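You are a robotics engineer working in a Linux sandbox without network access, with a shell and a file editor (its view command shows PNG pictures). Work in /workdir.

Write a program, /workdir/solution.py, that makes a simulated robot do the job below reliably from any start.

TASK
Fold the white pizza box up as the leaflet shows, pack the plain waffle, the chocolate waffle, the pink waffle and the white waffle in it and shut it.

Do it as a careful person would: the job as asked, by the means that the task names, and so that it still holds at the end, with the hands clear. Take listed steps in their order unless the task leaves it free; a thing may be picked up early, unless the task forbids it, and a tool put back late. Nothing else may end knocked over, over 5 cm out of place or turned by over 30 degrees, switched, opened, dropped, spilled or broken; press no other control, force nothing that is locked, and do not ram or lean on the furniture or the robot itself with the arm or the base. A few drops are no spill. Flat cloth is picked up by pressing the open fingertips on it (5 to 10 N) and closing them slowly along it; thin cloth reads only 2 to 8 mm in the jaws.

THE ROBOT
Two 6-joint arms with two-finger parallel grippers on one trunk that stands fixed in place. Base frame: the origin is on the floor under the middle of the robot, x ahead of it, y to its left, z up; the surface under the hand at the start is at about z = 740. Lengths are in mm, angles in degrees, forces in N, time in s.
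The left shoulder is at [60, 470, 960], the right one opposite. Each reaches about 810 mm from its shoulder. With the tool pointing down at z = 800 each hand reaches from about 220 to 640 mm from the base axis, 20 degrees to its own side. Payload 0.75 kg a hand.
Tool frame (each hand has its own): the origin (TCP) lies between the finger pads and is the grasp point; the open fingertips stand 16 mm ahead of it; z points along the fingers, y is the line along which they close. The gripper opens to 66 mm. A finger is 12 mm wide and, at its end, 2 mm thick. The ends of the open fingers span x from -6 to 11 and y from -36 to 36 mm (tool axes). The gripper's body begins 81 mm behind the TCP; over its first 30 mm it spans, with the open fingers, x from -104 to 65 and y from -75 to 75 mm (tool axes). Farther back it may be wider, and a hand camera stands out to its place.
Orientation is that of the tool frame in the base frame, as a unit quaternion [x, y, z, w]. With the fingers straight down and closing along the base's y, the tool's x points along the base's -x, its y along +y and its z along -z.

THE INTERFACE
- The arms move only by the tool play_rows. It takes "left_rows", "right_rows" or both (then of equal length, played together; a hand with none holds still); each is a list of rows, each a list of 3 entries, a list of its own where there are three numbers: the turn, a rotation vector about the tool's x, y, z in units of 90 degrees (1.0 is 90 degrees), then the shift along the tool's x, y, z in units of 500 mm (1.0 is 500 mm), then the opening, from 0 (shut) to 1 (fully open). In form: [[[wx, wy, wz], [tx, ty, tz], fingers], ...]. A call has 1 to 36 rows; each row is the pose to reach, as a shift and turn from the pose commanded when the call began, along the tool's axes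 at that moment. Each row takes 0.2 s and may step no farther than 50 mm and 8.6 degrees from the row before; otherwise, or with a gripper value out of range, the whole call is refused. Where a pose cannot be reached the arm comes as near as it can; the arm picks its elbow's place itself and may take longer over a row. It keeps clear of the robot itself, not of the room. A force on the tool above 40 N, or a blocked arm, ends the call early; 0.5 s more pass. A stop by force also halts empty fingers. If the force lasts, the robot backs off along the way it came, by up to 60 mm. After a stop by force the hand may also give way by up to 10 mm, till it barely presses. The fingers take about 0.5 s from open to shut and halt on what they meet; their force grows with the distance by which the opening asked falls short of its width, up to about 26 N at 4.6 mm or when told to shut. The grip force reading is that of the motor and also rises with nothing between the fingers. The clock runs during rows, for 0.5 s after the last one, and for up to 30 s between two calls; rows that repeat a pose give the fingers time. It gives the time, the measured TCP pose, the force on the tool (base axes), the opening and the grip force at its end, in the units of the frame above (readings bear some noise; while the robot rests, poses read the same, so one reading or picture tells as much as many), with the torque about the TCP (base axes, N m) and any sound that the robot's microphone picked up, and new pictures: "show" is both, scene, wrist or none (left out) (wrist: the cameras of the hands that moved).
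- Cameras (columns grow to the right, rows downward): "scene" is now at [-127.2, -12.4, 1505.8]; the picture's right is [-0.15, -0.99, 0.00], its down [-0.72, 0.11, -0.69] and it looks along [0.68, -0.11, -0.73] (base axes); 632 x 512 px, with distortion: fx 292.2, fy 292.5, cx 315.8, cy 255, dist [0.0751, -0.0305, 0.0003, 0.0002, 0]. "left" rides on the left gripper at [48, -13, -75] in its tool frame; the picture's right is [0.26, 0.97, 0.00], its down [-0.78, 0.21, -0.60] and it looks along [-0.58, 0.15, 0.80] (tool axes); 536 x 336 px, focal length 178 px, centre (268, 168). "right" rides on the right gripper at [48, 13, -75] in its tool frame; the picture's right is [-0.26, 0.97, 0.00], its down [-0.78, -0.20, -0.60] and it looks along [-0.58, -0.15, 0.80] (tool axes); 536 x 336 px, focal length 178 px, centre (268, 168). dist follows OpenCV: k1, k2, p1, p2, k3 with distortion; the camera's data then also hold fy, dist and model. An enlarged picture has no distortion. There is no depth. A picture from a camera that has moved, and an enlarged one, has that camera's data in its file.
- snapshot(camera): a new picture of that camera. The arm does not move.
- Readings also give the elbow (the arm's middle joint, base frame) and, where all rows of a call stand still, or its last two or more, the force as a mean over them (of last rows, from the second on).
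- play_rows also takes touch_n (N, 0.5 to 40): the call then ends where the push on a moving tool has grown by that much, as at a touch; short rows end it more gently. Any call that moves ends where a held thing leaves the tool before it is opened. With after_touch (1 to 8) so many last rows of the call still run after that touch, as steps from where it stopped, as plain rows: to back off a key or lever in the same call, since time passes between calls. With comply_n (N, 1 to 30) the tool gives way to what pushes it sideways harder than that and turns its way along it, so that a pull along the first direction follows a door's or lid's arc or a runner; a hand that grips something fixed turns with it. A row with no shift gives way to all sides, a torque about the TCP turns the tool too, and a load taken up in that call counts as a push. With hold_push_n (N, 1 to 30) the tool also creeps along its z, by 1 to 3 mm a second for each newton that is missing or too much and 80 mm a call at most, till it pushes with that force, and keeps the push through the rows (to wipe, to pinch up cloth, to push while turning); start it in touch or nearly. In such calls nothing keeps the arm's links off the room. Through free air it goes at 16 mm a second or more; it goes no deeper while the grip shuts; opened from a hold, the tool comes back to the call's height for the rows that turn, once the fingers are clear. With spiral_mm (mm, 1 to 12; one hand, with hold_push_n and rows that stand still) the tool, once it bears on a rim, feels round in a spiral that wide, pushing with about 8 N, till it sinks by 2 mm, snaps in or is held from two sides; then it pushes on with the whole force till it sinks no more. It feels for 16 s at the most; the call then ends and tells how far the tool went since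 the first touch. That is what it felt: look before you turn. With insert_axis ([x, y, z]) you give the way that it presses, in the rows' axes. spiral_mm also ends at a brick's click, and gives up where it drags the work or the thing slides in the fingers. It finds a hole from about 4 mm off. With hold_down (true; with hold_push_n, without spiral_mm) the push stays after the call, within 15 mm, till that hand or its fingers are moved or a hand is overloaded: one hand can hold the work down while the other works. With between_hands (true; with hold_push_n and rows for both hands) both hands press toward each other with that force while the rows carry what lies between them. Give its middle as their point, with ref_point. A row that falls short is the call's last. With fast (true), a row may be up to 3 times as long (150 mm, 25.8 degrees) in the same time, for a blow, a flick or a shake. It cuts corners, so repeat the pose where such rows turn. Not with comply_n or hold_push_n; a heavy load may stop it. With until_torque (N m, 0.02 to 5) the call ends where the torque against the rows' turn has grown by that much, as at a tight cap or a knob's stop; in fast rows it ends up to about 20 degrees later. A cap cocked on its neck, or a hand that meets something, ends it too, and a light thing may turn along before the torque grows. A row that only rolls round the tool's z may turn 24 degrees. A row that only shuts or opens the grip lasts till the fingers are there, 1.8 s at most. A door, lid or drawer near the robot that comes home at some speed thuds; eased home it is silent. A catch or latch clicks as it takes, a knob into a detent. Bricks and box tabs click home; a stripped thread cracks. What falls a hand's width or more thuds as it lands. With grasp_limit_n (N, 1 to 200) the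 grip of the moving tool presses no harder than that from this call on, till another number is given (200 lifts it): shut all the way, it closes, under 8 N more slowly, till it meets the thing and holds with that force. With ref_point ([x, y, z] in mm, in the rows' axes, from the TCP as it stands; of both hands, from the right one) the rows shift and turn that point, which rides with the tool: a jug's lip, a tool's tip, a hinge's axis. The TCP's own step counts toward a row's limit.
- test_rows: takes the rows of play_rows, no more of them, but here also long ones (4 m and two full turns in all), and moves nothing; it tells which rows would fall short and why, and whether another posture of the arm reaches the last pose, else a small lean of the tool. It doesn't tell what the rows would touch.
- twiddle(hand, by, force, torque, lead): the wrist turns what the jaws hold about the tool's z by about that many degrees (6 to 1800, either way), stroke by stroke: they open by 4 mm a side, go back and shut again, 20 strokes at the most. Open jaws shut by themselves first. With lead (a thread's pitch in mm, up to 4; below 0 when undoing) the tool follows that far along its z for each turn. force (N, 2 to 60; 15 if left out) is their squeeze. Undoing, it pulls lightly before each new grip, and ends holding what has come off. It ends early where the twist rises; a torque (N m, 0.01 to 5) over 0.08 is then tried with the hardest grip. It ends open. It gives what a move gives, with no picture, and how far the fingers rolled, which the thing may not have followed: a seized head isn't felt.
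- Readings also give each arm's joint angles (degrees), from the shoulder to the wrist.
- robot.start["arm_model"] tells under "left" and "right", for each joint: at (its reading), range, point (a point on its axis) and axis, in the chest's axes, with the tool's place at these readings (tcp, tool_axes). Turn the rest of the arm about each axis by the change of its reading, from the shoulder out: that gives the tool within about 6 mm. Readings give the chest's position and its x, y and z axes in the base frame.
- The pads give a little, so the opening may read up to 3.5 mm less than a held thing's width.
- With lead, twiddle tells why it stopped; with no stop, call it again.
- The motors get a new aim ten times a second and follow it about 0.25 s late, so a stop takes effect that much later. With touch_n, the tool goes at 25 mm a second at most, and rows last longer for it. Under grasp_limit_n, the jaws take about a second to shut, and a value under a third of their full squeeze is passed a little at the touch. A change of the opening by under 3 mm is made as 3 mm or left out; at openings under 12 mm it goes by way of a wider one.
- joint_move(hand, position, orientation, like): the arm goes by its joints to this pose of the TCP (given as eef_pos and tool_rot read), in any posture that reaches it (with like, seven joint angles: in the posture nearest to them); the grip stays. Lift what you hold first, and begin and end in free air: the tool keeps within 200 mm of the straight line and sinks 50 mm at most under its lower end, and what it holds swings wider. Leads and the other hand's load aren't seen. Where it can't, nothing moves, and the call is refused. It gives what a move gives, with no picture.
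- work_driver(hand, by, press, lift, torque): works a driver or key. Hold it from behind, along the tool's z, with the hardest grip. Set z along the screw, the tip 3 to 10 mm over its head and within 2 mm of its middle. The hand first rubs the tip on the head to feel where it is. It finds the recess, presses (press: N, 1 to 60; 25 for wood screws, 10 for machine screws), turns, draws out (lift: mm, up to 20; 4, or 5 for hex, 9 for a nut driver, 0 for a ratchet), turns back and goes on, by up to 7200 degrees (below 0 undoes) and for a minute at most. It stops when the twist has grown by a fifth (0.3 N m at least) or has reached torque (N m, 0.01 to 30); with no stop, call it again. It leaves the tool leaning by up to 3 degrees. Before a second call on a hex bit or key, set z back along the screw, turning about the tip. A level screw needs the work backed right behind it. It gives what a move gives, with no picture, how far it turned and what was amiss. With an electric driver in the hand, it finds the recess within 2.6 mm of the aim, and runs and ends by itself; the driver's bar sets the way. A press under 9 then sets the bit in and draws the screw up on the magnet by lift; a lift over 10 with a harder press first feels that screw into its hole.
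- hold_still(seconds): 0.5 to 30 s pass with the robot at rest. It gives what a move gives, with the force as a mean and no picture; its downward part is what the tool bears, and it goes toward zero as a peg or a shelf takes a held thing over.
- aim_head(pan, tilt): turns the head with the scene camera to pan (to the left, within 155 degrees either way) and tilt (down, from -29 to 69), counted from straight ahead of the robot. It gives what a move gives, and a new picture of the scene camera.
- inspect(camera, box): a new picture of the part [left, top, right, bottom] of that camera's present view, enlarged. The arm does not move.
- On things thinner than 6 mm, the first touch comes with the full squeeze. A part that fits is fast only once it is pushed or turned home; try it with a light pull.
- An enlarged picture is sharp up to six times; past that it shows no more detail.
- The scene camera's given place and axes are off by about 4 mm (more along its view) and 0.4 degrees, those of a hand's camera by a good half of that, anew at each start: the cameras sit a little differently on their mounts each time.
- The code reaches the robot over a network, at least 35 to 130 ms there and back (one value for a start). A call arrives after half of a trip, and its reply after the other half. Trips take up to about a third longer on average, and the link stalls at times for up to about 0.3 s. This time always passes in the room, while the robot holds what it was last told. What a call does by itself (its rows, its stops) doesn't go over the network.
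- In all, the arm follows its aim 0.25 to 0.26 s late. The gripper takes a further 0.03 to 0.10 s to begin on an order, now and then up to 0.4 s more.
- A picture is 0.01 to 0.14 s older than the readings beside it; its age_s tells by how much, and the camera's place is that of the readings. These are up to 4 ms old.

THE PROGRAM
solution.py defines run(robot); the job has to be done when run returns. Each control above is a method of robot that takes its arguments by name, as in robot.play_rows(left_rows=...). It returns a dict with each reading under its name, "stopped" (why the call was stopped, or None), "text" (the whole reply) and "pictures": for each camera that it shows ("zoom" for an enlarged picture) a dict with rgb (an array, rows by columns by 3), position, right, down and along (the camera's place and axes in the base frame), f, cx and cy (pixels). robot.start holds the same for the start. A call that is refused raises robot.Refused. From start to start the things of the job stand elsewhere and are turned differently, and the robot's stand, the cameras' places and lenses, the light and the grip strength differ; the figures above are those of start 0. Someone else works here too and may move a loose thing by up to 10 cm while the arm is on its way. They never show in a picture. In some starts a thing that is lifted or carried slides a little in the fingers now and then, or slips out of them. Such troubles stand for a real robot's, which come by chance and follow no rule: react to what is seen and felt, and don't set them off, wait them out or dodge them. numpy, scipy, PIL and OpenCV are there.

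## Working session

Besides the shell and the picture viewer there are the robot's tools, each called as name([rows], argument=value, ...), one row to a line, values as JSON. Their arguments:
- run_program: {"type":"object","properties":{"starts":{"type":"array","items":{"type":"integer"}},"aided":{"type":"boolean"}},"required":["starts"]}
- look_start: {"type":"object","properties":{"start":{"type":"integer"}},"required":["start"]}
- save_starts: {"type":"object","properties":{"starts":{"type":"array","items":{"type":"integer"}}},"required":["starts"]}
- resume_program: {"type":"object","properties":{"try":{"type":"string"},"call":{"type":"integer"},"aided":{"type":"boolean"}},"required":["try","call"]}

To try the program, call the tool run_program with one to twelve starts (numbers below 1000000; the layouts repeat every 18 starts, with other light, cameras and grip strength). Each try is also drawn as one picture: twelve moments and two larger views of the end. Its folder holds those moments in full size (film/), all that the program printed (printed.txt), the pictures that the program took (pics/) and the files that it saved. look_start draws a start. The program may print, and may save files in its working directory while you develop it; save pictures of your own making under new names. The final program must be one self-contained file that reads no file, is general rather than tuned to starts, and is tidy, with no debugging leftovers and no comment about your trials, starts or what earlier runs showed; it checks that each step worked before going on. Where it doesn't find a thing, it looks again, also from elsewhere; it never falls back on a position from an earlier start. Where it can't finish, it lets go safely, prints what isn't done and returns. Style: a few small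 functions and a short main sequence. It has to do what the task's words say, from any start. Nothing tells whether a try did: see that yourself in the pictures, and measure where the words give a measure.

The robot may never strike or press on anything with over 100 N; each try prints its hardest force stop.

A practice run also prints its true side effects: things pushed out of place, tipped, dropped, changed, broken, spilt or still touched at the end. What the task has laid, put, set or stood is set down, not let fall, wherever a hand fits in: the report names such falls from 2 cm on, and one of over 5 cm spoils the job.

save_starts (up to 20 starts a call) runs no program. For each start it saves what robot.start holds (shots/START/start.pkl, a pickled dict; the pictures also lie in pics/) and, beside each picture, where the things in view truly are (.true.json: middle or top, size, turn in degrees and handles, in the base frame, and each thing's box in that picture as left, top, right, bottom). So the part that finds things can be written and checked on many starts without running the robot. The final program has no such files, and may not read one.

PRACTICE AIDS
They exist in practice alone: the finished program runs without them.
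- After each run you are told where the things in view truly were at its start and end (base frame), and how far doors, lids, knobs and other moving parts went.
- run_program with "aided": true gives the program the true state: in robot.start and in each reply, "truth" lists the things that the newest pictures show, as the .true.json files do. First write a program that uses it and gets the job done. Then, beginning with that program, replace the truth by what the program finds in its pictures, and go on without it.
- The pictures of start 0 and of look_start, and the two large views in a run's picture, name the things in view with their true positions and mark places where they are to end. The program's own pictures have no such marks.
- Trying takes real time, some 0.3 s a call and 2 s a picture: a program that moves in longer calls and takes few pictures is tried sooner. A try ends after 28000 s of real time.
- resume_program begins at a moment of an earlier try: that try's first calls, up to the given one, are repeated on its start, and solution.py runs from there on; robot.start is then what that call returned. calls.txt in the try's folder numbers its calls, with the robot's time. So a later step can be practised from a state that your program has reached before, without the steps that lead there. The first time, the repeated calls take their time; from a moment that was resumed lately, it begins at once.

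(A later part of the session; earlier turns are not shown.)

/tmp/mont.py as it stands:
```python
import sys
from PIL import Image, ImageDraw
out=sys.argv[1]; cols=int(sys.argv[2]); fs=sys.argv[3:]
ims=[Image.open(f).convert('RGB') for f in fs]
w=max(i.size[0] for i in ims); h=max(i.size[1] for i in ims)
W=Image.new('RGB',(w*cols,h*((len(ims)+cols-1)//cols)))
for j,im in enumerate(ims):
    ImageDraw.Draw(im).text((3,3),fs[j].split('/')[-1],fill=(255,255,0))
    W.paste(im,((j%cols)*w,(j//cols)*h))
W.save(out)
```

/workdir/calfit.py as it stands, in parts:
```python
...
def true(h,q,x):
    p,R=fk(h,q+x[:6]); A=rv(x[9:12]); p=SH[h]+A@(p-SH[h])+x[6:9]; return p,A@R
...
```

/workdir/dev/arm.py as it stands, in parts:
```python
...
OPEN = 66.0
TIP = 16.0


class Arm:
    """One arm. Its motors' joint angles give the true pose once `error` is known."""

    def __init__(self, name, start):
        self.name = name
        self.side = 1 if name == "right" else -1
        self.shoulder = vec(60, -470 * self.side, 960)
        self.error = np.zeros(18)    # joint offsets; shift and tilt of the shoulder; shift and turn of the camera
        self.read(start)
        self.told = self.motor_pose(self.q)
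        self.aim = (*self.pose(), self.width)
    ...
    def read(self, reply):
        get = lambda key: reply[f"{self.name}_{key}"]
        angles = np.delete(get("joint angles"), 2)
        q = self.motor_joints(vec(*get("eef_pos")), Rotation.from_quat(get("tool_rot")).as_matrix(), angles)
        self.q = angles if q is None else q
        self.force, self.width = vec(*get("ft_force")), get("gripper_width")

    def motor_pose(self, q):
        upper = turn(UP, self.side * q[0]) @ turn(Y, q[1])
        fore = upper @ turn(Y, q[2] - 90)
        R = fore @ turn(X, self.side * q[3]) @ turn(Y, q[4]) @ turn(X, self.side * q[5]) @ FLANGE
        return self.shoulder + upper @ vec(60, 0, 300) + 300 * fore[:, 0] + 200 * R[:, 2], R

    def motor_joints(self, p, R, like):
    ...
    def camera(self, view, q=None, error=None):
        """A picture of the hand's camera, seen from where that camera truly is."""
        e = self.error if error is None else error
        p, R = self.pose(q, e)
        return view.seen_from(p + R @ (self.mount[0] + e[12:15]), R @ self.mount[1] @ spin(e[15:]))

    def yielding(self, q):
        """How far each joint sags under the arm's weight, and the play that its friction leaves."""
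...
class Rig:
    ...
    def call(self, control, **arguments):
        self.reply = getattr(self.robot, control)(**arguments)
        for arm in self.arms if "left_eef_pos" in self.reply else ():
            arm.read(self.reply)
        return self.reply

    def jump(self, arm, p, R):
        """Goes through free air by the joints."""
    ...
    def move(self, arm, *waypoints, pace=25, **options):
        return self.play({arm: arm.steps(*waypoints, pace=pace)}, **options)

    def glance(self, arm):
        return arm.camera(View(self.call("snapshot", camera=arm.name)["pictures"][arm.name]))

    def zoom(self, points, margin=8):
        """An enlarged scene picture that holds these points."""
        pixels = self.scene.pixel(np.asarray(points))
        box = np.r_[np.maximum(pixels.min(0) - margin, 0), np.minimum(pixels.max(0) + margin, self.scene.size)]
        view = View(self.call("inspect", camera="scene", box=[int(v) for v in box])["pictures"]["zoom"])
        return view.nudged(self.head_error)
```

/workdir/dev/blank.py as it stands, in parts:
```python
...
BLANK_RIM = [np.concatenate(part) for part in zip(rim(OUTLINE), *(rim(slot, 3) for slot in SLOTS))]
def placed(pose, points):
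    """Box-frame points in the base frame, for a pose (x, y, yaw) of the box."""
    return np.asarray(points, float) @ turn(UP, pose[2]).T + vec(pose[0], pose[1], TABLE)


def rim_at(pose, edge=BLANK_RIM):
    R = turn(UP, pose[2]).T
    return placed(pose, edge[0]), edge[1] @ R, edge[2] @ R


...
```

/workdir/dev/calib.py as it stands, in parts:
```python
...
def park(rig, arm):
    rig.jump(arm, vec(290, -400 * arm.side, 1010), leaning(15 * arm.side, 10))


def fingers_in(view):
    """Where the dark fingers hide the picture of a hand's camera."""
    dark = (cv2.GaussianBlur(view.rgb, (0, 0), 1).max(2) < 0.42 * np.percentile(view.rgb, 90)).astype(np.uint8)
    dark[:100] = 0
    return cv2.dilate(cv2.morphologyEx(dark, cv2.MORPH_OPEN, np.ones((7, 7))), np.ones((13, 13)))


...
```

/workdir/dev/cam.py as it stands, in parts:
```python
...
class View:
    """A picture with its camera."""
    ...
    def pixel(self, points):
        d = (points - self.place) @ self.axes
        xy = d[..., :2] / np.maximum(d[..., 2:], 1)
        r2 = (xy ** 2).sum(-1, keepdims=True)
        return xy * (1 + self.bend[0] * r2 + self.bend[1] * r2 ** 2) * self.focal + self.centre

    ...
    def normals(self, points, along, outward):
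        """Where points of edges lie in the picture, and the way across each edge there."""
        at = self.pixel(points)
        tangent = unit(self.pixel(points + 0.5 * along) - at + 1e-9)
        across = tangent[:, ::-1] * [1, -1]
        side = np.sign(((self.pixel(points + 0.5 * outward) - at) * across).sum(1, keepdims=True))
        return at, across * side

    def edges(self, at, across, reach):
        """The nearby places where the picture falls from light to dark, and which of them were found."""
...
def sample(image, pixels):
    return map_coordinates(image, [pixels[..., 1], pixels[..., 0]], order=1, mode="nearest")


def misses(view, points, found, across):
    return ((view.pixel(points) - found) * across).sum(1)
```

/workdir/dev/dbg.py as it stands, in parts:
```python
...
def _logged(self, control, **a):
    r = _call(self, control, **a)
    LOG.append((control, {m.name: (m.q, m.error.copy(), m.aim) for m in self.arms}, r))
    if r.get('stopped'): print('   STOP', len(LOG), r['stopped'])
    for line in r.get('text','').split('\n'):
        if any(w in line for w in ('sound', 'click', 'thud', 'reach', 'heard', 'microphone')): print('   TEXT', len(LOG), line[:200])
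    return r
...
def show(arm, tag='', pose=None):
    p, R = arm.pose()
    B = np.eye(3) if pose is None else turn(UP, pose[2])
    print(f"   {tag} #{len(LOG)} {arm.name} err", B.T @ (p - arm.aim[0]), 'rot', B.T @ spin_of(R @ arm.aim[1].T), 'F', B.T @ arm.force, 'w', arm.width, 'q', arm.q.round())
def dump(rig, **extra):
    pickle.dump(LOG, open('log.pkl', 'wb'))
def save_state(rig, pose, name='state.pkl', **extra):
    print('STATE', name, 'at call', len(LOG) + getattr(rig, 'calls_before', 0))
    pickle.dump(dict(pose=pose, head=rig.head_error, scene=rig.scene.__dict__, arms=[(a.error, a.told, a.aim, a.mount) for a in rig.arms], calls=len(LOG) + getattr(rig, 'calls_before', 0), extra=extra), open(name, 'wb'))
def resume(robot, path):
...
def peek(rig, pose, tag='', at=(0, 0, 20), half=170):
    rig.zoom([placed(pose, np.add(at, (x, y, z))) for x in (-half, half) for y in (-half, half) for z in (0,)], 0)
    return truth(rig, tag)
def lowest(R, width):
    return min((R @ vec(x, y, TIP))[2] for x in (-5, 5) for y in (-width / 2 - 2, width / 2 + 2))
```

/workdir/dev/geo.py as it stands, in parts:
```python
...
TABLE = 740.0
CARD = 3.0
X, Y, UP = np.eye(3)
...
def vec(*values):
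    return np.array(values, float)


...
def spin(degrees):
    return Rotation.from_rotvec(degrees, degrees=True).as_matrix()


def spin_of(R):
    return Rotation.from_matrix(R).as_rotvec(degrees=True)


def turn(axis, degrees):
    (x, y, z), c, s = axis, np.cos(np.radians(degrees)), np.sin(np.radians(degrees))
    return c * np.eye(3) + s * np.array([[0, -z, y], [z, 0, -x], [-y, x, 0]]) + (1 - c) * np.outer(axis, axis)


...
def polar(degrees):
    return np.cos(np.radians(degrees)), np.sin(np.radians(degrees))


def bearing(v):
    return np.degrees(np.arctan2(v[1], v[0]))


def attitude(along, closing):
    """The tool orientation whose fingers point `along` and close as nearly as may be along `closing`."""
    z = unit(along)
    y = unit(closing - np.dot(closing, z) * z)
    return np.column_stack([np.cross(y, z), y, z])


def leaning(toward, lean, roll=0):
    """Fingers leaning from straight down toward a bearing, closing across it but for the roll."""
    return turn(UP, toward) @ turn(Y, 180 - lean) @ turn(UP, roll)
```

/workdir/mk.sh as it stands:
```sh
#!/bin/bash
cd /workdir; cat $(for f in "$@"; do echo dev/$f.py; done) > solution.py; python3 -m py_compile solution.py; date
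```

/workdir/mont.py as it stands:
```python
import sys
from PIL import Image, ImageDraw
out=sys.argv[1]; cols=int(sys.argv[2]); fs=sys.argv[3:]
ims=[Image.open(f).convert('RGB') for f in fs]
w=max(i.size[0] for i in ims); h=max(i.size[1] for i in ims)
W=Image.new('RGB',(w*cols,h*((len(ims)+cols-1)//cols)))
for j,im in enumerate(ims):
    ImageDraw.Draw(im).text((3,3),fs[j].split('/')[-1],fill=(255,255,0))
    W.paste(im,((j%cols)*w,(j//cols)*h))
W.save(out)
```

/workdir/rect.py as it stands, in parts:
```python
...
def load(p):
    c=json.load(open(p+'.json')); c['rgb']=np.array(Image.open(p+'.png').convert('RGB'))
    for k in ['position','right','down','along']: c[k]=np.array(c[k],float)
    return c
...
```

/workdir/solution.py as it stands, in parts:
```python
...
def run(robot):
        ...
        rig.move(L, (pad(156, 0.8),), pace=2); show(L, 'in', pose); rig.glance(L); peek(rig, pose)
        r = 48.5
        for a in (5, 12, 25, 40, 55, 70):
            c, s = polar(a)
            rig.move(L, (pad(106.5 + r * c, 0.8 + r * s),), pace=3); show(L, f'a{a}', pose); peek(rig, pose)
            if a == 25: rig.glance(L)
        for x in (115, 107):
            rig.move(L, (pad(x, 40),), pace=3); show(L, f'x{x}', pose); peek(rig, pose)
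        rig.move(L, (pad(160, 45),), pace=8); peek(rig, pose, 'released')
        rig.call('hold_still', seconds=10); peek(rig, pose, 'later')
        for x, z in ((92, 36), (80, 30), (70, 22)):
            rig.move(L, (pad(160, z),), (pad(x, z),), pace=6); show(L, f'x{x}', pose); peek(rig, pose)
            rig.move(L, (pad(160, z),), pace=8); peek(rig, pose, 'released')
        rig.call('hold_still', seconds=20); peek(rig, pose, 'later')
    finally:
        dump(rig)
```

```bash
cd /workdir && head -14 runs/010_start16/printed.txt; ls runs/010_start16/pics | head -30; cd runs/010_start16/pics; python3 /workdir/mont.py /tmp/a.png 2 $(ls *left.png | head -2) $(ls *zoom.png | sed -n '1p;4p')
```

```text
   hold #3 right err [-1.5 -2.   4.9] rot [-0.2  0.1 -0.1] F [3.6 6.6 7.1] w 0.0 q [ 53.  50.  74.  34.  35. -56.]
   down #7 left err [ 0.  -0.1  0.3] rot [-0.1  0.  -0. ] F [ 1.9 -3.   2.7] w 66.0 q [ 54.  26. 121.  10.  23. -50.]
   in #8 left err [ 5.7  0.5 -0.2] rot [-0.2 -0.2 -0.4] F [ 6.6 -6.1  7.6] w 66.0 q [ 53.  26. 121.  11.  23. -51.]
   TRUTH  t None Rs=0 bw=0 RFe=0 RBe=0 lid=-0 fw=-0 top=-0 Rw=0 LBe=0 Ls=0 [([410.0, 103.0, 741.0], 177.0, 0)]
   a5 #11 left err [ 0.2 -0.8 -0.3] rot [-0.3 -0.1 -0.4] F [ 0.4  0.6 -3.4] w 66.0 q [ 53.  25. 120.  10.  24. -51.]
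   TRUTH  t None Rs=0 bw=0 RFe=0 RBe=0 fw=0 lid=-0 top=-0 Rw=0 LBe=0 iw=-0 [([410.0, 103.0, 741.0], 177.0, 0)]
   a12 #13 left err [ 0.2 -0.5 -1. ] rot [ 0.1 -0.1 -0.1] F [ 0.1  0.  -4.2] w 66.0 q [ 52.  25. 120.  10.  25. -51.]
   TRUTH  t None Rs=0 bw=0 RFe=0 RBe=0 fw=-0 lid=-0 top=-0 Rw=0 LBe=0 iw=-0 [([410.0, 103.0, 741.0], 177.0, 0)]
   a25 #15 left err [ 1.1 -0.8 -0.3] rot [-0.1 -0.   0.1] F [ 0.3 -1.  -3.4] w 66.0 q [ 52.  23. 120.   9.  27. -50.]
   TRUTH  t None Rs=0 bw=0 RFe=0 RBe=0 fw=-0 lid=-0 top=-0 Rw=0 LBe=0 iw=-0 [([410.0, 103.0, 741.0], 177.0, 0)]
   a40 #18 left err [ 0.7 -0.7 -0.2] rot [-0.2 -0.2 -0.3] F [ 0.8 -1.3 -5.6] w 66.0 q [ 51.  22. 118.   9.  29. -50.]
   TRUTH  t None bw=0 Rs=0 RFe=0 RBe=0 fw=-0 lid=-0 top=-0 Rw=0 iw=-0 LBe=0 [([411.0, 103.0, 741.0], 177.0, 0)]
   a55 #20 left err [ 1.7 -0.7 -0.4] rot [-0.2 -0.  -0.1] F [ 0.4 -0.9 -4.6] w 66.0 q [ 50.  21. 117.   8.  31. -50.]
   TRUTH  t None bw=0 Rs=0 RFe=0 RBe=0 fw=-0 lid=-0 top=-0 Rw=0 iw=-0 LBe=0 [([411.0, 103.0, 741.0], 177.0, 0)]
063_left.json
063_left.png
064_zoom.json
064_zoom.png
066_zoom.json
066_zoom.png
069_zoom.json
069_zoom.png
071_zoom.json
071_zoom.png
072_left.json
072_left.png
074_zoom.json
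074_zoom.png
077_zoom.json
077_zoom.png
079_zoom.json
079_zoom.png
081_zoom.json
081_zoom.png
083_zoom.json
083_zoom.png
086_zoom.json
086_zoom.png
089_zoom.json
089_zoom.png
091_zoom.json
091_zoom.png
094_zoom.json
094_zoom.png
```

View /tmp/a.png

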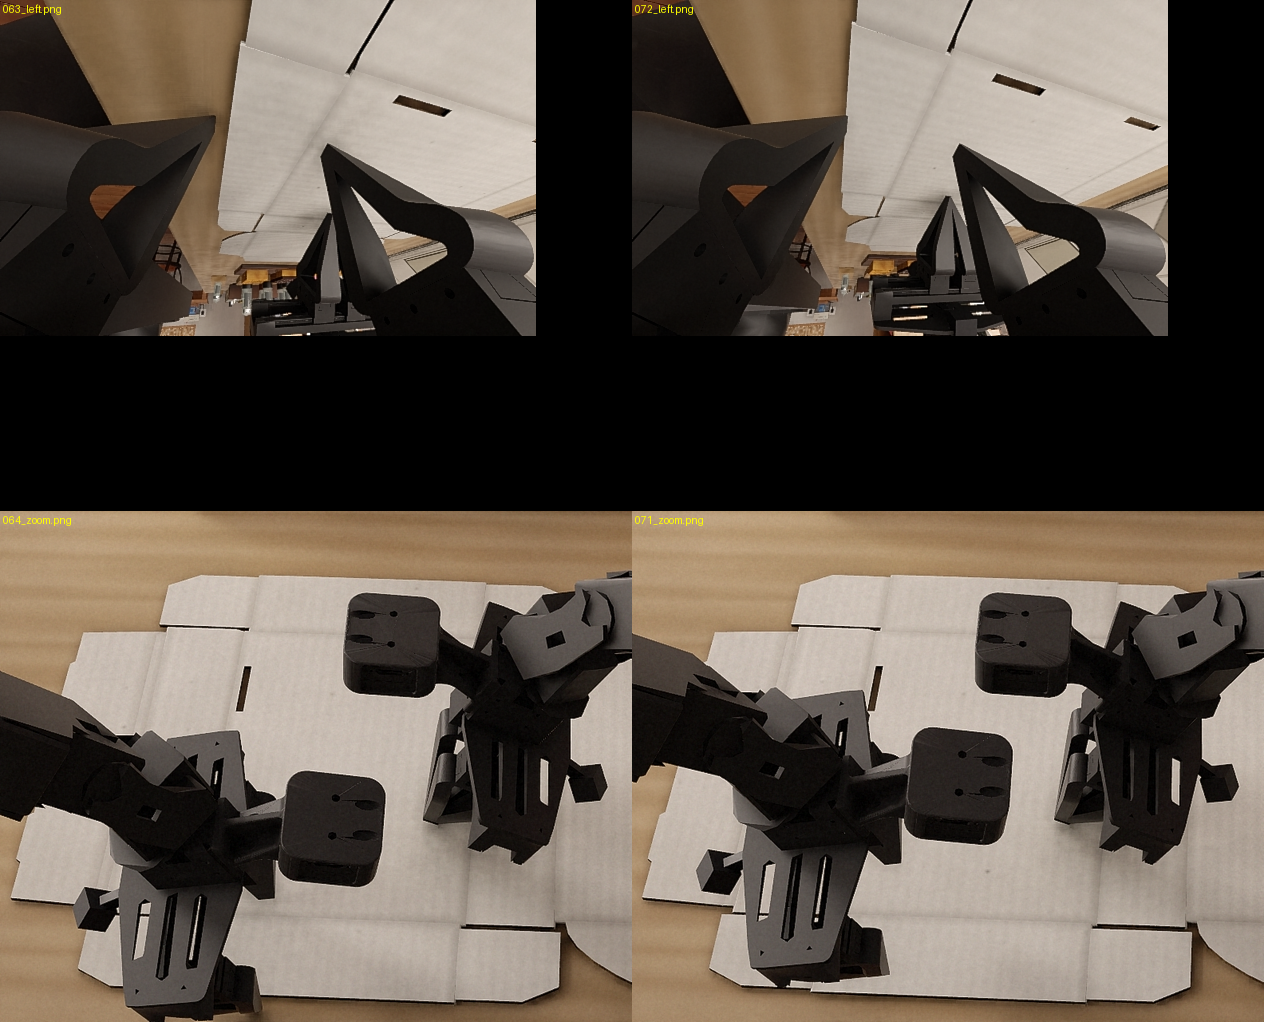

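```bash
cd /workdir && cat > dev/e6.py <<'E'


def run(robot):
    rig, pose = resume(robot, '009_start16/state.pkl')
    L, Rt = rig.left, rig.right
    try:
        rig.jump(L, vec(400, 90, 790), leaning(-45, 15))
        for w in (66, 33, 10, 0):
            rig.move(L, (None, None, w), (None, None, w), (None, None, w))
            print(L.width)
            rig.call('inspect', camera='left', box=[190, 95, 350, 175])
        R = attitude(vec(0, -1, -0.1), UP)
        rig.jump(L, vec(400, 90, 900), R @ turn(UP, 0)); rig.move(L, (None, None, 66))
        rig.zoom([vec(400 + x, 130 + y, 900) for x in (-60, 60) for y in (-70, 70)], 0)
        rig.jump(L, vec(400, 90, 900), attitude(vec(0, -1, -0.1), -X))
        rig.zoom([vec(400 + x, 130 + y, 900) for x in (-60, 60) for y in (-70, 70)], 0)
    finally:
        dump(rig)
E
./mk.sh geo cam blank arm calib dbg e6
```

```text
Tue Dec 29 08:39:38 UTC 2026
```

resume_program(try="009_start16", call=42)

```text
start 16: the program ran to its end; ended at 72 s after 14 calls; force stops 0; side effects: none; picture: runs/011_start16/film.png
truly, at the start (base frame, mm): white pizza box middle [408.0, 100.0, 741.0], turned 178.0 degrees; plain waffle middle [346.0, -306.0, 760.0], turned -92.0 degrees; white pizza box inside top [408.0, 98.0, 743.0], turned 178.0 degrees; chocolate waffle middle [430.0, -314.0, 760.0], turned -99.0 degrees; pink waffle middle [513.0, -322.0, 760.0], turned -93.0 degrees; white waffle middle [597.0, -330.0, 760.0], turned -97.0 degrees; power valve middle [350.0, -453.0, 792.0], turned -90.0 degrees; power valve middle [415.0, -453.0, 792.0], turned -90.0 degrees; power valve middle [480.0, -453.0, 792.0], turned -90.0 degrees; waffle board middle [472.0, -318.0, 745.0], turned -95.0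 degrees; rectifier valve middle [415.0, -518.0, 792.0], turned -90.0 degrees; small valve middle [260.0, -445.0, 778.0], turned -90.0 degrees; white pizza box back wall middle [404.0, -4.0, 741.0], turned to -0.0 degrees (shut 90.0, open 0.0); white pizza box right back ear middle [273.0, 2.0, 741.0], turned to 0.0 degrees (shut 90.0, open 0.0); white pizza box right side middle [277.0, 105.0, 741.0], turned to 0.0 degrees (shut 90.0, open 0.0); small valve middle [350.0, -518.0, 778.0], turned -90.0 degrees
truly, at the end (base frame, mm): white pizza box middle [408.0, 100.0, 741.0], turned 178.0 degrees; plain waffle middle [346.0, -306.0, 760.0], turned -92.0 degrees; white pizza box inside top [408.0, 98.0, 743.0], turned 178.0 degrees; chocolate waffle middle [430.0, -314.0, 760.0], turned -99.0 degrees; pink waffle middle [513.0, -322.0, 760.0], turned -93.0 degrees; white waffle middle [597.0, -330.0, 760.0], turned -97.0 degrees; white pizza box back wall middle [404.0, -4.0, 741.0], turned to -0.0 degrees (shut 90.0, open 0.0); white pizza box front wall middle [412.0, 204.0, 741.0], turned to -0.0 degrees (shut 90.0, open 0.0); white pizza box right side middle [277.0, 105.0, 741.0], turned to 0.0 degrees (shut 90.0, open 0.0); white pizza box wall top middle [414.0, 233.0, 741.0], turned to -0.0 degrees (shut 90.0, open 0.0); white pizza box left side middle [540.0, 95.0, 741.0], turned to 0.0 degrees (shut 90.0, open 0.0); white pizza box right back ear middle [273.0, 2.0, 741.0], turned to 0.0 degrees (shut 90.0, open 0.0); white pizza box right front ear middle [281.0, 210.0, 741.0], turned to -0.0 degrees (shut 90.0, open 0.0); white pizza box inner wall middle [415.0, 260.0, 741.0], turned to -0.0 degrees (shut 90.0, open 0.0); power valve middle [350.0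, -453.0, 792.0], turned -90.0 degrees; white pizza box left back ear middle [535.0, -9.0, 741.0], turned to 0.0 degrees (shut 90.0, open 0.0)
truly, parts that move: white pizza box back wall turns from 90 (shut) to 0 (open) degrees: -0 at the start, -0 to -0 on the way, -0 at the end; white pizza box right back ear turns from 90 (shut) to 0 (open) degrees: 0 at the start, 0 to 0 on the way, 0 at the end; white pizza box right side turns from 90 (shut) to 0 (open) degrees: 0 at the start, 0 to 0 on the way, 0 at the end; white pizza box front wall turns from 90 (shut) to 0 (open) degrees: -0 at the start, -0 to -0 on the way, -0 at the end; white pizza box wall top turns from 90 (shut) to 0 (open) degrees: -0 at the start, -0 to -0 on the way, -0 at the end; white pizza box left side turns from 90 (shut) to 0 (open) degrees: 0 at the start, 0 to 0 on the way, 0 at the end; white pizza box right front ear turns from 90 (shut) to 0 (open) degrees: -0 at the start, -0 to -0 on the way, -0 at the end; white pizza box inner wall turns from 90 (shut) to 0 (open) degrees: -0 at the start, -0 to -0 on the way, -0 at the end
66.0
33.0
9.9
0.0
```

```bash
cd /workdir && cd $(ls -d runs/* | tail -1)/pics; ls; python3 /workdir/mont.py /tmp/a.png 2 $(ls *zoom.png | tail -6)
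```

```text
057_zoom.json
057_zoom.png
059_zoom.json
059_zoom.png
061_zoom.json
061_zoom.png
063_zoom.json
063_zoom.png
067_zoom.json
067_zoom.png
069_zoom.json
069_zoom.png
```

View /tmp/a.png

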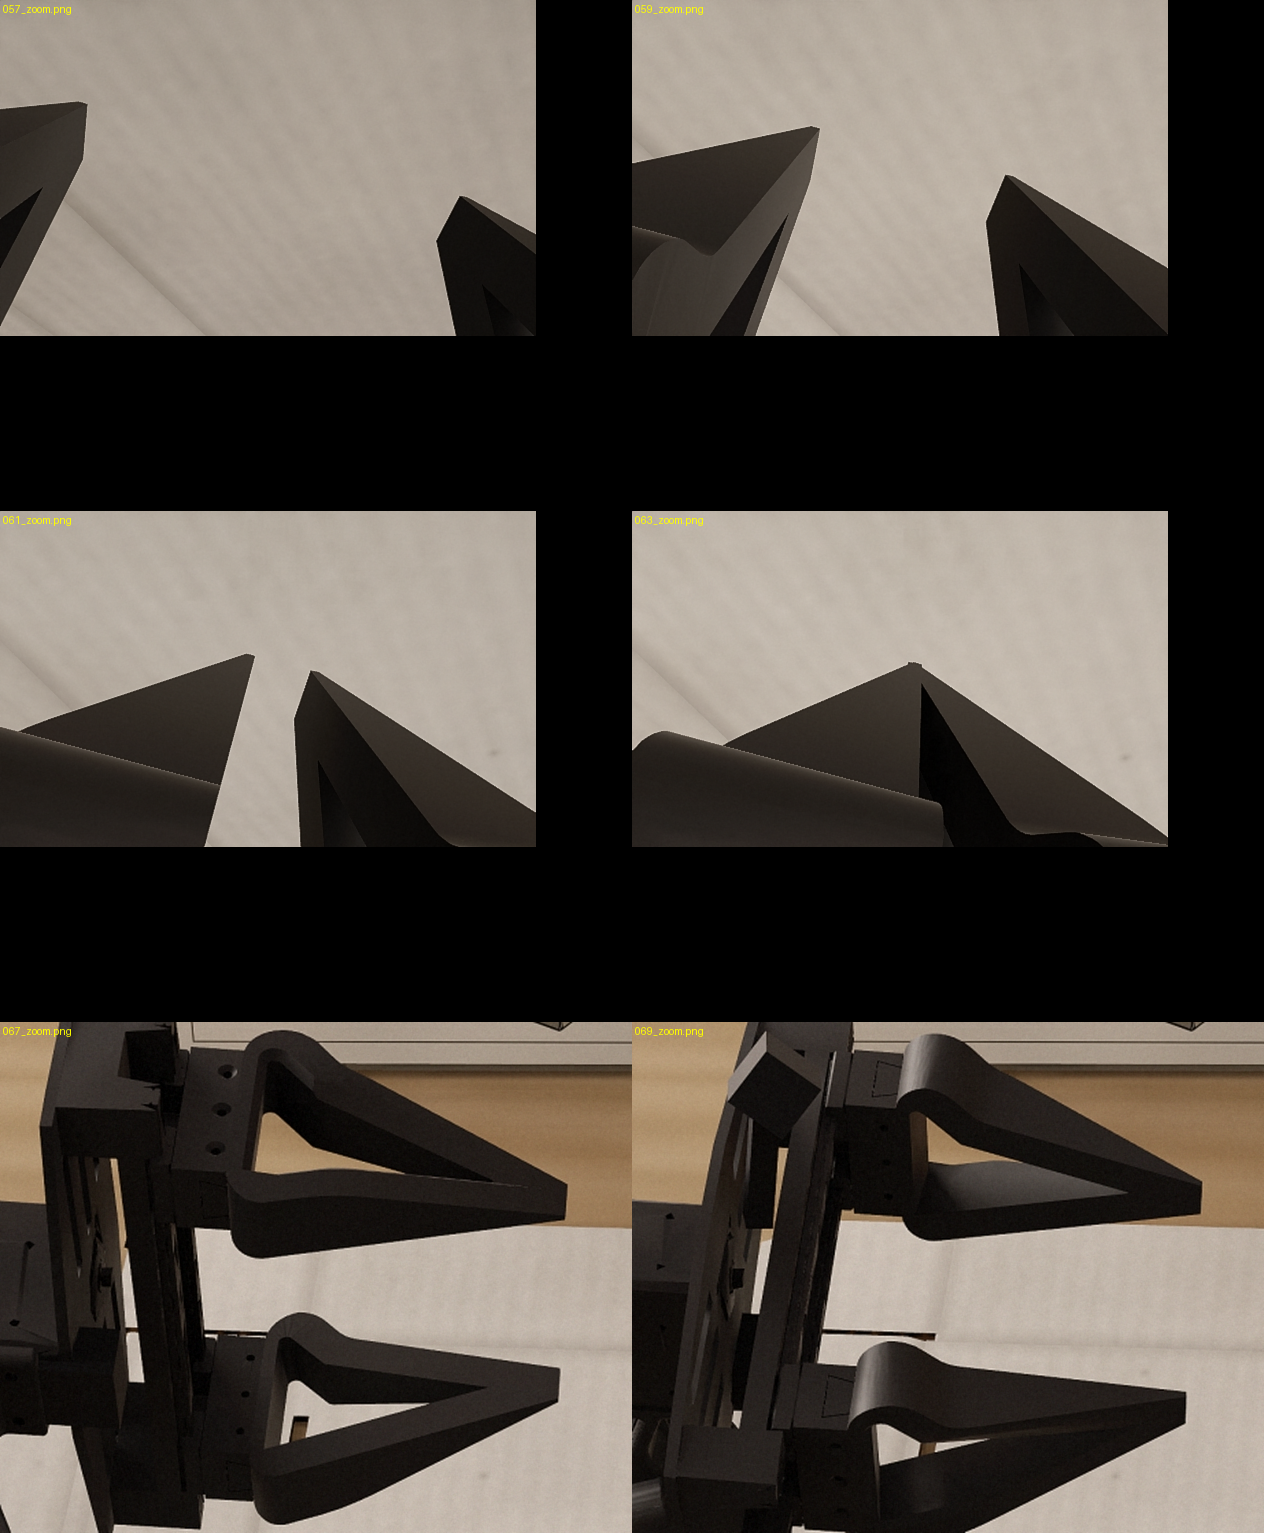

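```bash
cd /workdir && cat > lib.py <<'E'
import pickle,json,sys,time,glob,os
from PIL import Image
for f in os.environ.get('MODS','geo cam blank arm calib').split(): exec(open(f'/workdir/dev/{f}.py').read())
np.set_printoptions(precision=2,suppress=True,linewidth=200)
def sheet(ims,cols,out='/tmp/a.png'):
    h=max(i.shape[0] for i in ims); w=max(i.shape[1] for i in ims); W=np.zeros((h*-(-len(ims)//cols),w*cols,3),np.uint8)
    for j,i in enumerate(ims): W[j//cols*h:j//cols*h+i.shape[0],j%cols*w:j%cols*w+i.shape[1]]=i
    Image.fromarray(W).save(out)
def pic(p):
    c=json.load(open(p+'.json')); c['rgb']=np.array(Image.open(p+'.png').convert('RGB')); return c
def truths(i):
    T={}
    for c in ['scene','left','right']:
        for t in json.load(open(f'/workdir/shots/{i}/pics/000_{c}.true.json'))['things']: T[t['name']]=t
    return T
def log(run): return pickle.load(open(glob.glob(f'/workdir/runs/{run}*/log.pkl')[0],'rb'))
def arms(i=16):
    s=pickle.load(open(f'/workdir/shots/{i}/start.pkl','rb')); return {h:Arm(h,s) for h in ('left','right')}
E
python3 - <<'E'
exec(open('/workdir/lib.py').read())
L=log('011'); A=arms()['left']
Z=[(s,r) for c,s,r in L if c=='inspect'][:3]
obs={(-1,0):[(87,104),(188,128),(255,145)],(-1,1):[(83,160),(179,182)],(1,0):[(461,196),(374,175),(311,160)],(1,1):[(437,241),(354,222),(294,208)]}
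def f(x):
    out=[]
    for (sg,k),px in obs.items():
        for (s,r),w,u in zip(Z,(66,33,9.9),px):
            A.q,A.error,_=s['left']; v=A.camera(View(r['pictures']['zoom'])); p,R=A.pose()
            out+=list(v.pixel(p+R@vec(x[k],x[2]+sg*(w/2+x[3]),x[4+k]))-u)
    return out
r=least_squares(f,[6,-6,0,0,16,16]); print(r.x,np.round(r.fun,1), A.error, A.mount)
E
```

```text
[ 8.32 -1.8   0.25 -0.05 14.15 14.34] [ 0.4  0.3  0.3  1.   0.8  0.5 -0.5 -0.4 -1.3 -0.5 -0.1 -0.2  0.4 -0.4  0.2 -0.9 -0.5  0.1  0.1  0.1  0.1  0.3] [-0.37  0.89  0.34  2.33 -3.93  0.04 -5.06  3.07 -1.39 -0.57 -0.94  0.01  1.77 -2.48 -4.53 -0.23  0.26  0.15] (array([ 47.75, -12.68, -75.43]), array([[ 0.26, -0.78, -0.58],
       [ 0.97,  0.21,  0.15],
       [-0.  , -0.6 ,  0.8 ]]))
```

```bash
cd /workdir
python3 - <<'E'
s=open('/workdir/dev/arm.py').read()
s=s.replace("TIP = 16.0\n","")
s=s.replace('''

class Arm:''','''

def fingertip(finger=0, width=0.0):
    """The middle of a finger's end in the tool frame; finger is -1 or 1, or 0 for both when shut."""
    return vec(2.5, finger * width / 2, 14.8)


def droop(R):
    """How far the lowest corner of a finger's end lies under that end's middle."""
    return 5 * abs(R[2, 0]) + 1.2 * abs(R[2, 1])


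class Arm:''',1)
open('/workdir/dev/arm.py','w').write(s)
s=open('/workdir/dev/dbg.py').read()
s=s[:s.index('def lowest')]
open('/workdir/dev/dbg.py','w').write(s)
E
cat > dev/e5.py <<'E'


def relook(rig, arm, pose):
    view = rig.glance(arm); hidden = fingers_in(view)
    for reach in (14, 7, 3):
        at, across = view.normals(*rim_at(pose)); found, ok = view.edges(at, across, reach)
        ok &= (sample(hidden, at) == 0) & (sample(hidden, found) == 0)
        fit = least_squares(lambda p: misses(view, placed(p, BLANK_RIM[0][ok]), found[ok], across[ok]), pose, loss="cauchy", f_scale=max(.5, reach / 5)); pose = fit.x
    print('   relook', pose, ok.sum(), np.median(np.abs(fit.fun)))
    return pose

def run(robot):
    rig, pose = resume(robot, '009_start16/state.pkl')
    L, Rt = rig.left, rig.right
    B = turn(UP, pose[2]); W = lambda *p: placed(pose, p)
    try:
        R = leaning(bearing(W(40, 50, 0) - Rt.shoulder) + 20, 25, 0)
        p = W(40, 75, CARD + droop(R)) - R @ fingertip()
        rig.jump(Rt, p + 60 * UP, R)
        rig.move(Rt, (p + 8 * UP, R, 0), pace=12); rig.move(Rt, (p - 4 * UP,), pace=3); show(Rt, 'hold', pose)
        R = attitude(B @ vec(-0.15, 0, -1), B @ X)
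        if R[1, 0] > 0: R = R @ turn(UP, 180)
        sgn = np.sign(R[:, 1] @ B[:, 0])
        pad = lambda X_, z: W(X_, -45, z + droop(R)) - R @ fingertip(sgn, 66)
        rig.jump(L, pad(162, 60), R); rig.move(L, (None, None, 66)); pose = relook(rig, L, pose)
        rig.move(L, (pad(162, 6),), pace=12); rig.move(L, (pad(162, -2),), pace=2); show(L, 'touch', pose)
        z0 = L.pose()[0][2] - pad(162, 0)[2]; print('z0', z0)
        rig.move(L, (pad(162, z0 + 3),), (pad(162, z0 + 1),), pace=2); show(L, 'down', pose)
        rig.move(L, (pad(153, z0 + 1),), pace=2); show(L, 'in', pose); rig.glance(L); peek(rig, pose)
        r = 46.5
        for a in (5, 12, 25, 40, 55, 70):
            c, s = polar(a)
            rig.move(L, (pad(106.5 + r * c, z0 + 1 + r * s),), pace=3); show(L, f'a{a}', pose); T = peek(rig, pose)
            if a == 12: rig.glance(L)
            if a == 25 and T['right side']['now'] < 5: return
        for x in (115, 107):
            rig.move(L, (pad(x, 40),), pace=3); show(L, f'x{x}', pose); peek(rig, pose)
        rig.move(L, (pad(160, 45),), pace=8); peek(rig, pose, 'released')
    finally:
        dump(rig); save_state(rig, pose)
E
./mk.sh geo cam blank arm calib dbg e5
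```

```text
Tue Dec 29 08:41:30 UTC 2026
```

resume_program(try="009_start16", call=42, aided=true)

```text
start 16: the program ran to its end; ended at 78 s after 19 calls; force stops 0; side effects: waffle box back is still touched; picture: runs/012_start16/film.png
truly, at the start (base frame, mm): white pizza box middle [408.0, 100.0, 741.0], turned 178.0 degrees; plain waffle middle [346.0, -306.0, 760.0], turned -92.0 degrees; white pizza box inside top [408.0, 98.0, 743.0], turned 178.0 degrees; chocolate waffle middle [430.0, -314.0, 760.0], turned -99.0 degrees; pink waffle middle [513.0, -322.0, 760.0], turned -93.0 degrees; white waffle middle [597.0, -330.0, 760.0], turned -97.0 degrees; power valve middle [350.0, -453.0, 792.0], turned -90.0 degrees; power valve middle [415.0, -453.0, 792.0], turned -90.0 degrees; power valve middle [480.0, -453.0, 792.0], turned -90.0 degrees; waffle board middle [472.0, -318.0, 745.0], turned -95.0 degrees; rectifier valve middle [415.0, -518.0, 792.0], turned -90.0 degrees; small valve middle [260.0, -445.0, 778.0], turned -90.0 degrees; white pizza box back wall middle [404.0, -4.0, 741.0], turned to -0.0 degrees (shut 90.0, open 0.0); white pizza box right back ear middle [273.0, 2.0, 741.0], turned to 0.0 degrees (shut 90.0, open 0.0); white pizza box right side middle [277.0, 105.0, 741.0], turned to 0.0 degrees (shut 90.0, open 0.0); small valve middle [350.0, -518.0, 778.0], turned -90.0 degrees
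truly, at the end (base frame, mm): white pizza box middle [412.0, 103.0, 742.0], turned 177.0 degrees; plain waffle middle [346.0, -306.0, 760.0], turned -92.0 degrees; white pizza box inside top [412.0, 101.0, 743.0], turned 177.0 degrees; chocolate waffle middle [430.0, -314.0, 760.0], turned -99.0 degrees; pink waffle middle [513.0, -322.0, 760.0], turned -93.0 degrees; white waffle middle [597.0, -330.0, 760.0], turned -97.0 degrees; white pizza box back wall middle [406.0, -1.0, 741.0], turned to 0.0 degrees (shut 90.0, open 0.0); white pizza box right side middle [280.0, 109.0, 742.0], turned to 1.2 degrees (shut 90.0, open 0.0); white pizza box right front ear middle [286.0, 214.0, 742.0], turned to -0.0 degrees (shut 90.0, open 0.0); white pizza box right back ear middle [275.0, 6.0, 742.0], turned to 0.8 degrees (shut 90.0, open 0.0); white pizza box lid middle [401.0, -100.0, 742.0], turned to 0.0 degrees (shut 90.0, open 0.0); white pizza box front wall middle [417.0, 207.0, 742.0], turned to 0.0 degrees (shut 90.0, open 0.0); white pizza box right lid wing middle [280.0, -97.0, 742.0], turned to 0.0 degrees (shut 90.0, open 0.0); white pizza box wall top middle [419.0, 235.0, 742.0], turned to -0.0 degrees (shut 90.0, open 0.0); white pizza box inner wall middle [420.0, 263.0, 742.0], turned to -0.0 degrees (shut 90.0, open 0.0); white pizza box left back ear middle [538.0, -8.0, 742.0], turned to 0.9 degrees (shut 90.0, open 0.0)
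truly, parts that move: white pizza box back wall turns from 90 (shut) to 0 (open) degrees: -0 at the start, -0 to 0.9 on the way, 0 at the end; white pizza box right back ear turns from 90 (shut) to 0 (open) degrees: 0 at the start, 0 to 0.8 on the way, 0.8 at the end; white pizza box right side turns from 90 (shut) to 0 (open) degrees: 0 at the start, 0 to 1.2 on the way, 1.2 at the end; white pizza box lid turns from 90 (shut) to 0 (open) degrees: 0 at the start, 0 to 0 on the way, 0 at the end; white pizza box right lid wing turns from 90 (shut) to 0 (open) degrees: 0 at the start, 0 to 0 on the way, 0 at the end; white pizza box left back ear turns from 90 (shut) to 0 (open) degrees: 0 at the start, 0 to 0.9 on the way, 0.9 at the end; white pizza box front wall turns from 90 (shut) to 0 (open) degrees: -0 at the start, -0 to -0 on the way, 0 at the end; white pizza box left side turns from 90 (shut) to 0 (open) degrees: 0 at the start, 0 to 0 on the way, 0 at the end
   hold #3 right err [-1.2 -1.8  4.6] rot [-0.1  0.1 -0.1] F [3.3 6.3 6.7] w 0.0 q [ 54.  47.  79.  22.  33. -36.]
   relook [416.5 104.6 177.5] 86 0.1368118235558601
   touch #8 left err [ 0.3 -0.6  1.7] rot [-0.1 -0.3 -0.3] F [ 6.  -7.1 11. ] w 66.0 q [ 57.  28. 115. -14.  37. 154.]
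z0 -0.2641547204117387
   down #9 left err [-0.5  1.2  0.7] rot [ 0.2  0.2 -0.1] F [ 0.5 -1.6  2.4] w 66.0 q [ 58.  28. 115. -14.  37. 155.]
   in #10 left err [ 3.7 -0.4 -1.2] rot [-0.1 -0.3 -0.3] F [ 5.6 -4.6  4.3] w 66.0 q [ 57.  28. 114. -14.  37. 153.]
   TRUTH  t None bw=0 Rs=0 RFe=0 RBe=0 lid=-0 fw=0 Rw=0 top=-0 iw=-0 LBe=0 Ls=0 [([410.0, 103.0, 741.0], 178.0, 0)]
   a5 #13 left err [ 2.2 -0.1 -1.8] rot [-0.3 -0.2 -0.4] F [ 2.2 -0.5 -5.3] w 66.0 q [ 57.  28. 114. -14.  38. 153.]
   TRUTH  t None bw=1 Rs=1 RFe=0 RBe=1 lid=-0 fw=-0 Rw=0 top=-0 iw=-0 LBe=1 Ls=0 [([412.0, 103.0, 743.0], 177.0, 1)]
   a12 #15 left err [0.1 0.  0.1] rot [ 0.   0.1 -0. ] F [ 0.8 -0.2 -4.1] w 66.0 q [ 56.  27. 113. -14.  39. 153.]
   TRUTH  t None bw=0 Rs=1 RFe=-0 RBe=1 lid=0 fw=-0 Rw=0 top=-0 iw=-0 LBe=1 Ls=0 [([412.0, 103.0, 742.0], 177.0, 0)]
   a25 #18 left err [ 0.9 -0.2 -0.2] rot [-0.   0.1 -0.1] F [-0.2 -0.9 -4.6] w 66.0 q [ 56.  26. 113. -13.  40. 152.]
   TRUTH  t None bw=0 Rs=1 RFe=-0 RBe=1 lid=0 fw=0 Rw=0 top=-0 iw=-0 LBe=1 Ls=0 [([412.0, 103.0, 742.0], 177.0, 0)]
STATE state.pkl at call 61
```

```bash
cd /workdir && cat > kfit.py <<'E'
exec(open('/workdir/lib.py').read())
A=arms()
def jac(a,q):
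    p,R=a.motor_pose(q); J=[]
    for i in range(6):
        p1,R1=a.motor_pose(q+np.eye(6)[i]*.01); J.append(np.r_[(p1-p)/1000,np.radians(spin_of(R1@R.T))]/np.radians(.01))
    return np.array(J)
for s in (16,4,3):
    L=pickle.load(open(f'runs/007_start{s}/log.pkl','rb'))
    for h,a in A.items():
        D=[];T=[]
        for tag,c,r in L:
            if tag!='play': continue
            a.read(r); qc=a.motor_joints(c[h][0],c[h][1],a.q)
            D.append(a.q-qc-a.yielding(a.q)[0]); T.append(jac(a,a.q)@np.r_[a.force,r[h+'_ft_torque']])
        D=np.array(D);T=np.array(T)
        print(s,h,'K',np.array([np.polyfit(D[:,i],T[:,i],1)[0] for i in range(6)]),'off',T.mean(0),'sd',T.std(0),'corr',np.array([np.corrcoef(D[:,i],T[:,i])[0,1] for i in range(6)]))
E
python3 kfit.py
```

```text
16 left K [0.15 0.5  2.85 0.11 0.12 0.02] off [ 0.05  0.13  0.04  0.01 -0.01 -0.01] sd [0.24 0.59 1.03 0.1  0.61 0.03] corr [0.07 0.34 0.76 0.21 0.03 0.13]
16 right K [0.35 0.72 2.48 0.09 0.2  0.04] off [-0.03  0.07 -0.08  0.01 -0.06  0.  ] sd [0.26 0.56 0.82 0.1  0.51 0.03] corr [0.15 0.58 0.67 0.17 0.07 0.3 ]
4 left K [0.24 0.75 2.91 0.07 0.22 0.04] off [ 0.03  0.14 -0.06  0.   -0.09 -0.01] sd [0.25 0.58 0.82 0.1  0.51 0.03] corr [0.15 0.57 0.78 0.14 0.07 0.25]
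4 right K [0.24 0.62 2.61 0.01 0.36 0.02] off [-0.02  0.14  0.08  0.01  0.04  0.  ] sd [0.25 0.62 0.97 0.09 0.63 0.03] corr [0.14 0.48 0.78 0.01 0.11 0.25]
3 left K [ 0.19  0.59  2.81  0.06 -0.29  0.  ] off [ 0.01  0.13  0.03  0.   -0.02 -0.  ] sd [0.25 0.6  0.98 0.11 0.58 0.03] corr [ 0.1   0.44  0.78  0.11 -0.08  0.01]
3 right K [-0.05  0.6   2.62  0.16 -0.31  0.02] off [ 0.02  0.22 -0.12  0.02 -0.15  0.01] sd [0.26 0.54 0.91 0.11 0.58 0.03] corr [-0.02  0.56  0.67  0.31 -0.12  0.09]
```

```bash
cd /workdir && sed -i 's/(m.q, m.error.copy(), m.aim) for m/(m.q, m.error.copy(), m.aim, m.told) for m/' dev/dbg.py && cat > dev/e7.py <<'E'


def run(robot):
    rig, pose = resume(robot, '009_start16/state.pkl')
    L, Rt = rig.left, rig.right
    rng = np.random.default_rng(0); D = []
    try:
        for arm, xy, lean, roll in ((L, (320, 320), 0, 0), (Rt, (340, -235), 20, 60)):
            p = vec(*xy, TABLE); R = leaning(bearing(p - arm.shoulder) + (30 if lean else 0), lean, roll); p = p + droop(R) * UP - R @ fingertip()
            rig.jump(arm, p + 60 * UP, R); rig.move(arm, (p + 5 * UP, R, 0), pace=12); rig.move(arm, (p + 1 * UP,), pace=2); rig.glance(arm)
            rig.move(arm, (p - 4 * UP,), pace=2)
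            for k in range(24):
                d = vec(*rng.normal(size=2) * 4, -rng.uniform(3, 8))
                if rig.move(arm, (p + d, R @ spin(rng.normal(size=3) * .7)), pace=3): break
                D.append((arm.name, arm.q, arm.told, arm.force, rig.reply[arm.name + '_ft_torque'], arm.pose()[0] - p))
                if k % 8 == 7: rig.glance(arm)
            rig.move(arm, (p + 60 * UP, R)); park(rig, arm)
    finally:
        dump(rig); pickle.dump(D, open('D.pkl', 'wb'))
E
./mk.sh geo cam blank arm calib dbg e7
```

```text
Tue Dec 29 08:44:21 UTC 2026
```

resume_program(try="009_start16", call=42)

```text
start 16: the program ran to its end; ended at 82 s after 19 calls; force stops 2, the hardest at 45 N; side effects: none; picture: runs/013_start16/film.png
truly, at the start (base frame, mm): white pizza box middle [408.0, 100.0, 741.0], turned 178.0 degrees; plain waffle middle [346.0, -306.0, 760.0], turned -92.0 degrees; white pizza box inside top [408.0, 98.0, 743.0], turned 178.0 degrees; chocolate waffle middle [430.0, -314.0, 760.0], turned -99.0 degrees; pink waffle middle [513.0, -322.0, 760.0], turned -93.0 degrees; white waffle middle [597.0, -330.0, 760.0], turned -97.0 degrees; power valve middle [350.0, -453.0, 792.0], turned -90.0 degrees; power valve middle [415.0, -453.0, 792.0], turned -90.0 degrees; power valve middle [480.0, -453.0, 792.0], turned -90.0 degrees; waffle board middle [472.0, -318.0, 745.0], turned -95.0 degrees; rectifier valve middle [415.0, -518.0, 792.0], turned -90.0 degrees; small valve middle [260.0, -445.0, 778.0], turned -90.0 degrees; white pizza box back wall middle [404.0, -4.0, 741.0], turned to -0.0 degrees (shut 90.0, open 0.0); white pizza box right back ear middle [273.0, 2.0, 741.0], turned to 0.0 degrees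 (shut 90.0, open 0.0); white pizza box right side middle [277.0, 105.0, 741.0], turned to 0.0 degrees (shut 90.0, open 0.0); small valve middle [350.0, -518.0, 778.0], turned -90.0 degrees
truly, at the end (base frame, mm): white pizza box middle [408.0, 100.0, 741.0], turned 178.0 degrees; plain waffle middle [346.0, -307.0, 760.0], turned -92.0 degrees; white pizza box inside top [408.0, 98.0, 743.0], turned 178.0 degrees; chocolate waffle middle [430.0, -314.0, 760.0], turned -99.0 degrees; pink waffle middle [513.0, -322.0, 760.0], turned -93.0 degrees; white waffle middle [597.0, -330.0, 760.0], turned -97.0 degrees; power valve middle [350.0, -453.0, 792.0], turned -90.0 degrees; small valve middle [260.0, -445.0, 778.0], turned -90.0 degrees; small valve middle [260.0, -495.0, 778.0], turned -90.0 degrees; wheel unit middle [282.0, 436.0, 769.0], turned -90.0 degrees; power valve middle [415.0, -453.0, 792.0], turned -90.0 degrees; ball castor middle [282.0, 368.0, 753.0], turned -90.0 degrees; small valve middle [350.0, -518.0, 778.0], turned -90.0 degrees; wheel unit middle [282.0, 506.0, 769.0], turned -90.0 degrees; small valve middle [260.0, -545.0, 778.0], turned -90.0 degrees; small valve block middle [260.0, -495.0, 748.0], turned -90.0 degrees
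truly, parts that move: white pizza box back wall turns from 90 (shut) to 0 (open) degrees: -0 at the start, -0 to -0 on the way, -0 at the end; white pizza box right back ear turns from 90 (shut) to 0 (open) degrees: 0 at the start, 0 to 0 on the way, 0 at the end; white pizza box right side turns from 90 (shut) to 0 (open) degrees: 0 at the start, 0 to 0 on the way, 0 at the end; white pizza box inner wall turns from 90 (shut) to 0 (open) degrees: -0 at the start, -0 to -0 on the way, -0 at the end; white pizza box right front ear turns from 90 (shut) to 0 (open) degrees: -0 at the start, -0 to -0 on the way, -0 at the end; white pizza box wall top turns from 90 (shut) to 0 (open) degrees: -0 at the start, -0 to -0 on the way, -0 at the end; white pizza box front wall turns from 90 (shut) to 0 (open) degrees: -0 at the start, -0 to -0 on the way, -0 at the end; white pizza box lid flap turns from 90 (shut) to 0 (open) degrees: 0 at the start, 0 to 0 on the way, 0 at the end
   STOP 7 stopped in row 3 (left hand): the force on the tool passed its limit at 40 N (the readings are from after the stop); the commanded pose is now the measured one
   STOP 17 stopped in row 3 (right hand): the force on the tool passed its limit at 45 N (the readings are from after the stop); the commanded pose is now the measured one
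```

```bash
cd /workdir && cat > kfit.py <<'E'
exec(open('/workdir/lib.py').read())
A=arms()
def jac(a,q):
    p,R=a.motor_pose(q); J=[]
    for i in range(6):
        p1,R1=a.motor_pose(q+np.eye(6)[i]*.01); J.append(np.r_[(p1-p)/1000,np.radians(spin_of(R1@R.T))]/np.radians(.01))
    return np.array(J)
L=pickle.load(open(sorted(glob.glob('runs/*/D.pkl'))[-1],'rb'))
for h,a in A.items():
    D=[];T=[]
    for n,q,told,F,M,dp in L:
        if n!=h: continue
        qc=a.motor_joints(*told,q); D.append(q-qc-a.yielding(q)[0]); T.append(jac(a,q)@np.r_[F,M])
        if len(D)%3==0: print(F,np.array(M),dp,D[-1],T[-1])
    D=np.array(D);T=np.array(T)
    print(h,'K,off',np.array([np.polyfit(D[:,i],T[:,i],1) for i in range(6)]).T,'corr',np.array([np.corrcoef(D[:,i],T[:,i])[0,1] for i in range(6)]))
E
python3 kfit.py
```

```text
left K,off [[ 0.35  2.03  1.7   0.22  1.08 -0.18]
 [ 0.04 -2.68  1.13  0.07  1.41  0.03]] corr [nan nan nan nan nan nan]
right K,off [[ 6.62  0.92  4.6   2.44  6.76 -3.44]
 [ 4.52 -3.28 -1.72 -1.38 -0.93 -1.35]] corr [ 1.  1.  1.  1.  1. -1.]/workdir/kfit.py:16: RankWarning: Polyfit may be poorly conditioned
  print(h,'K,off',np.array([np.polyfit(D[:,i],T[:,i],1) for i in range(6)]).T,'corr',np.array([np.corrcoef(D[:,i],T[:,i])[0,1] for i in range(6)]))
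/workdir/kfit.py:16: RankWarning: Polyfit may be poorly conditioned
  print(h,'K,off',np.array([np.polyfit(D[:,i],T[:,i],1) for i in range(6)]).T,'corr',np.array([np.corrcoef(D[:,i],T[:,i])[0,1] for i in range(6)]))
/workdir/kfit.py:16: RankWarning: Polyfit may be poorly conditioned
  print(h,'K,off',np.array([np.polyfit(D[:,i],T[:,i],1) for i in range(6)]).T,'corr',np.array([np.corrcoef(D[:,i],T[:,i])[0,1] for i in range(6)]))
/workdir/kfit.py:16: RankWarning: Polyfit may be poorly conditioned
  print(h,'K,off',np.array([np.polyfit(D[:,i],T[:,i],1) for i in range(6)]).T,'corr',np.array([np.corrcoef(D[:,i],T[:,i])[0,1] for i in range(6)]))
/workdir/kfit.py:16: RankWarning: Polyfit may be poorly conditioned
  print(h,'K,off',np.array([np.polyfit(D[:,i],T[:,i],1) for i in range(6)]).T,'corr',np.array([np.corrcoef(D[:,i],T[:,i])[0,1] for i in range(6)]))
/workdir/kfit.py:16: RankWarning: Polyfit may be poorly conditioned
  print(h,'K,off',np.array([np.polyfit(D[:,i],T[:,i],1) for i in range(6)]).T,'corr',np.array([np.corrcoef(D[:,i],T[:,i])[0,1] for i in range(6)]))
numpy/lib/_function_base_impl.py:3057: RuntimeWarning: Degrees of freedom <= 0 for slice
  c = cov(x, y, rowvar, dtype=dtype)
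numpy/lib/_function_base_impl.py:2914: RuntimeWarning: divide by zero encountered in divide
  c *= np.true_divide(1, fact)
numpy/lib/_function_base_impl.py:2914: RuntimeWarning: invalid value encountered in multiply
  c *= np.true_divide(1, fact)
```

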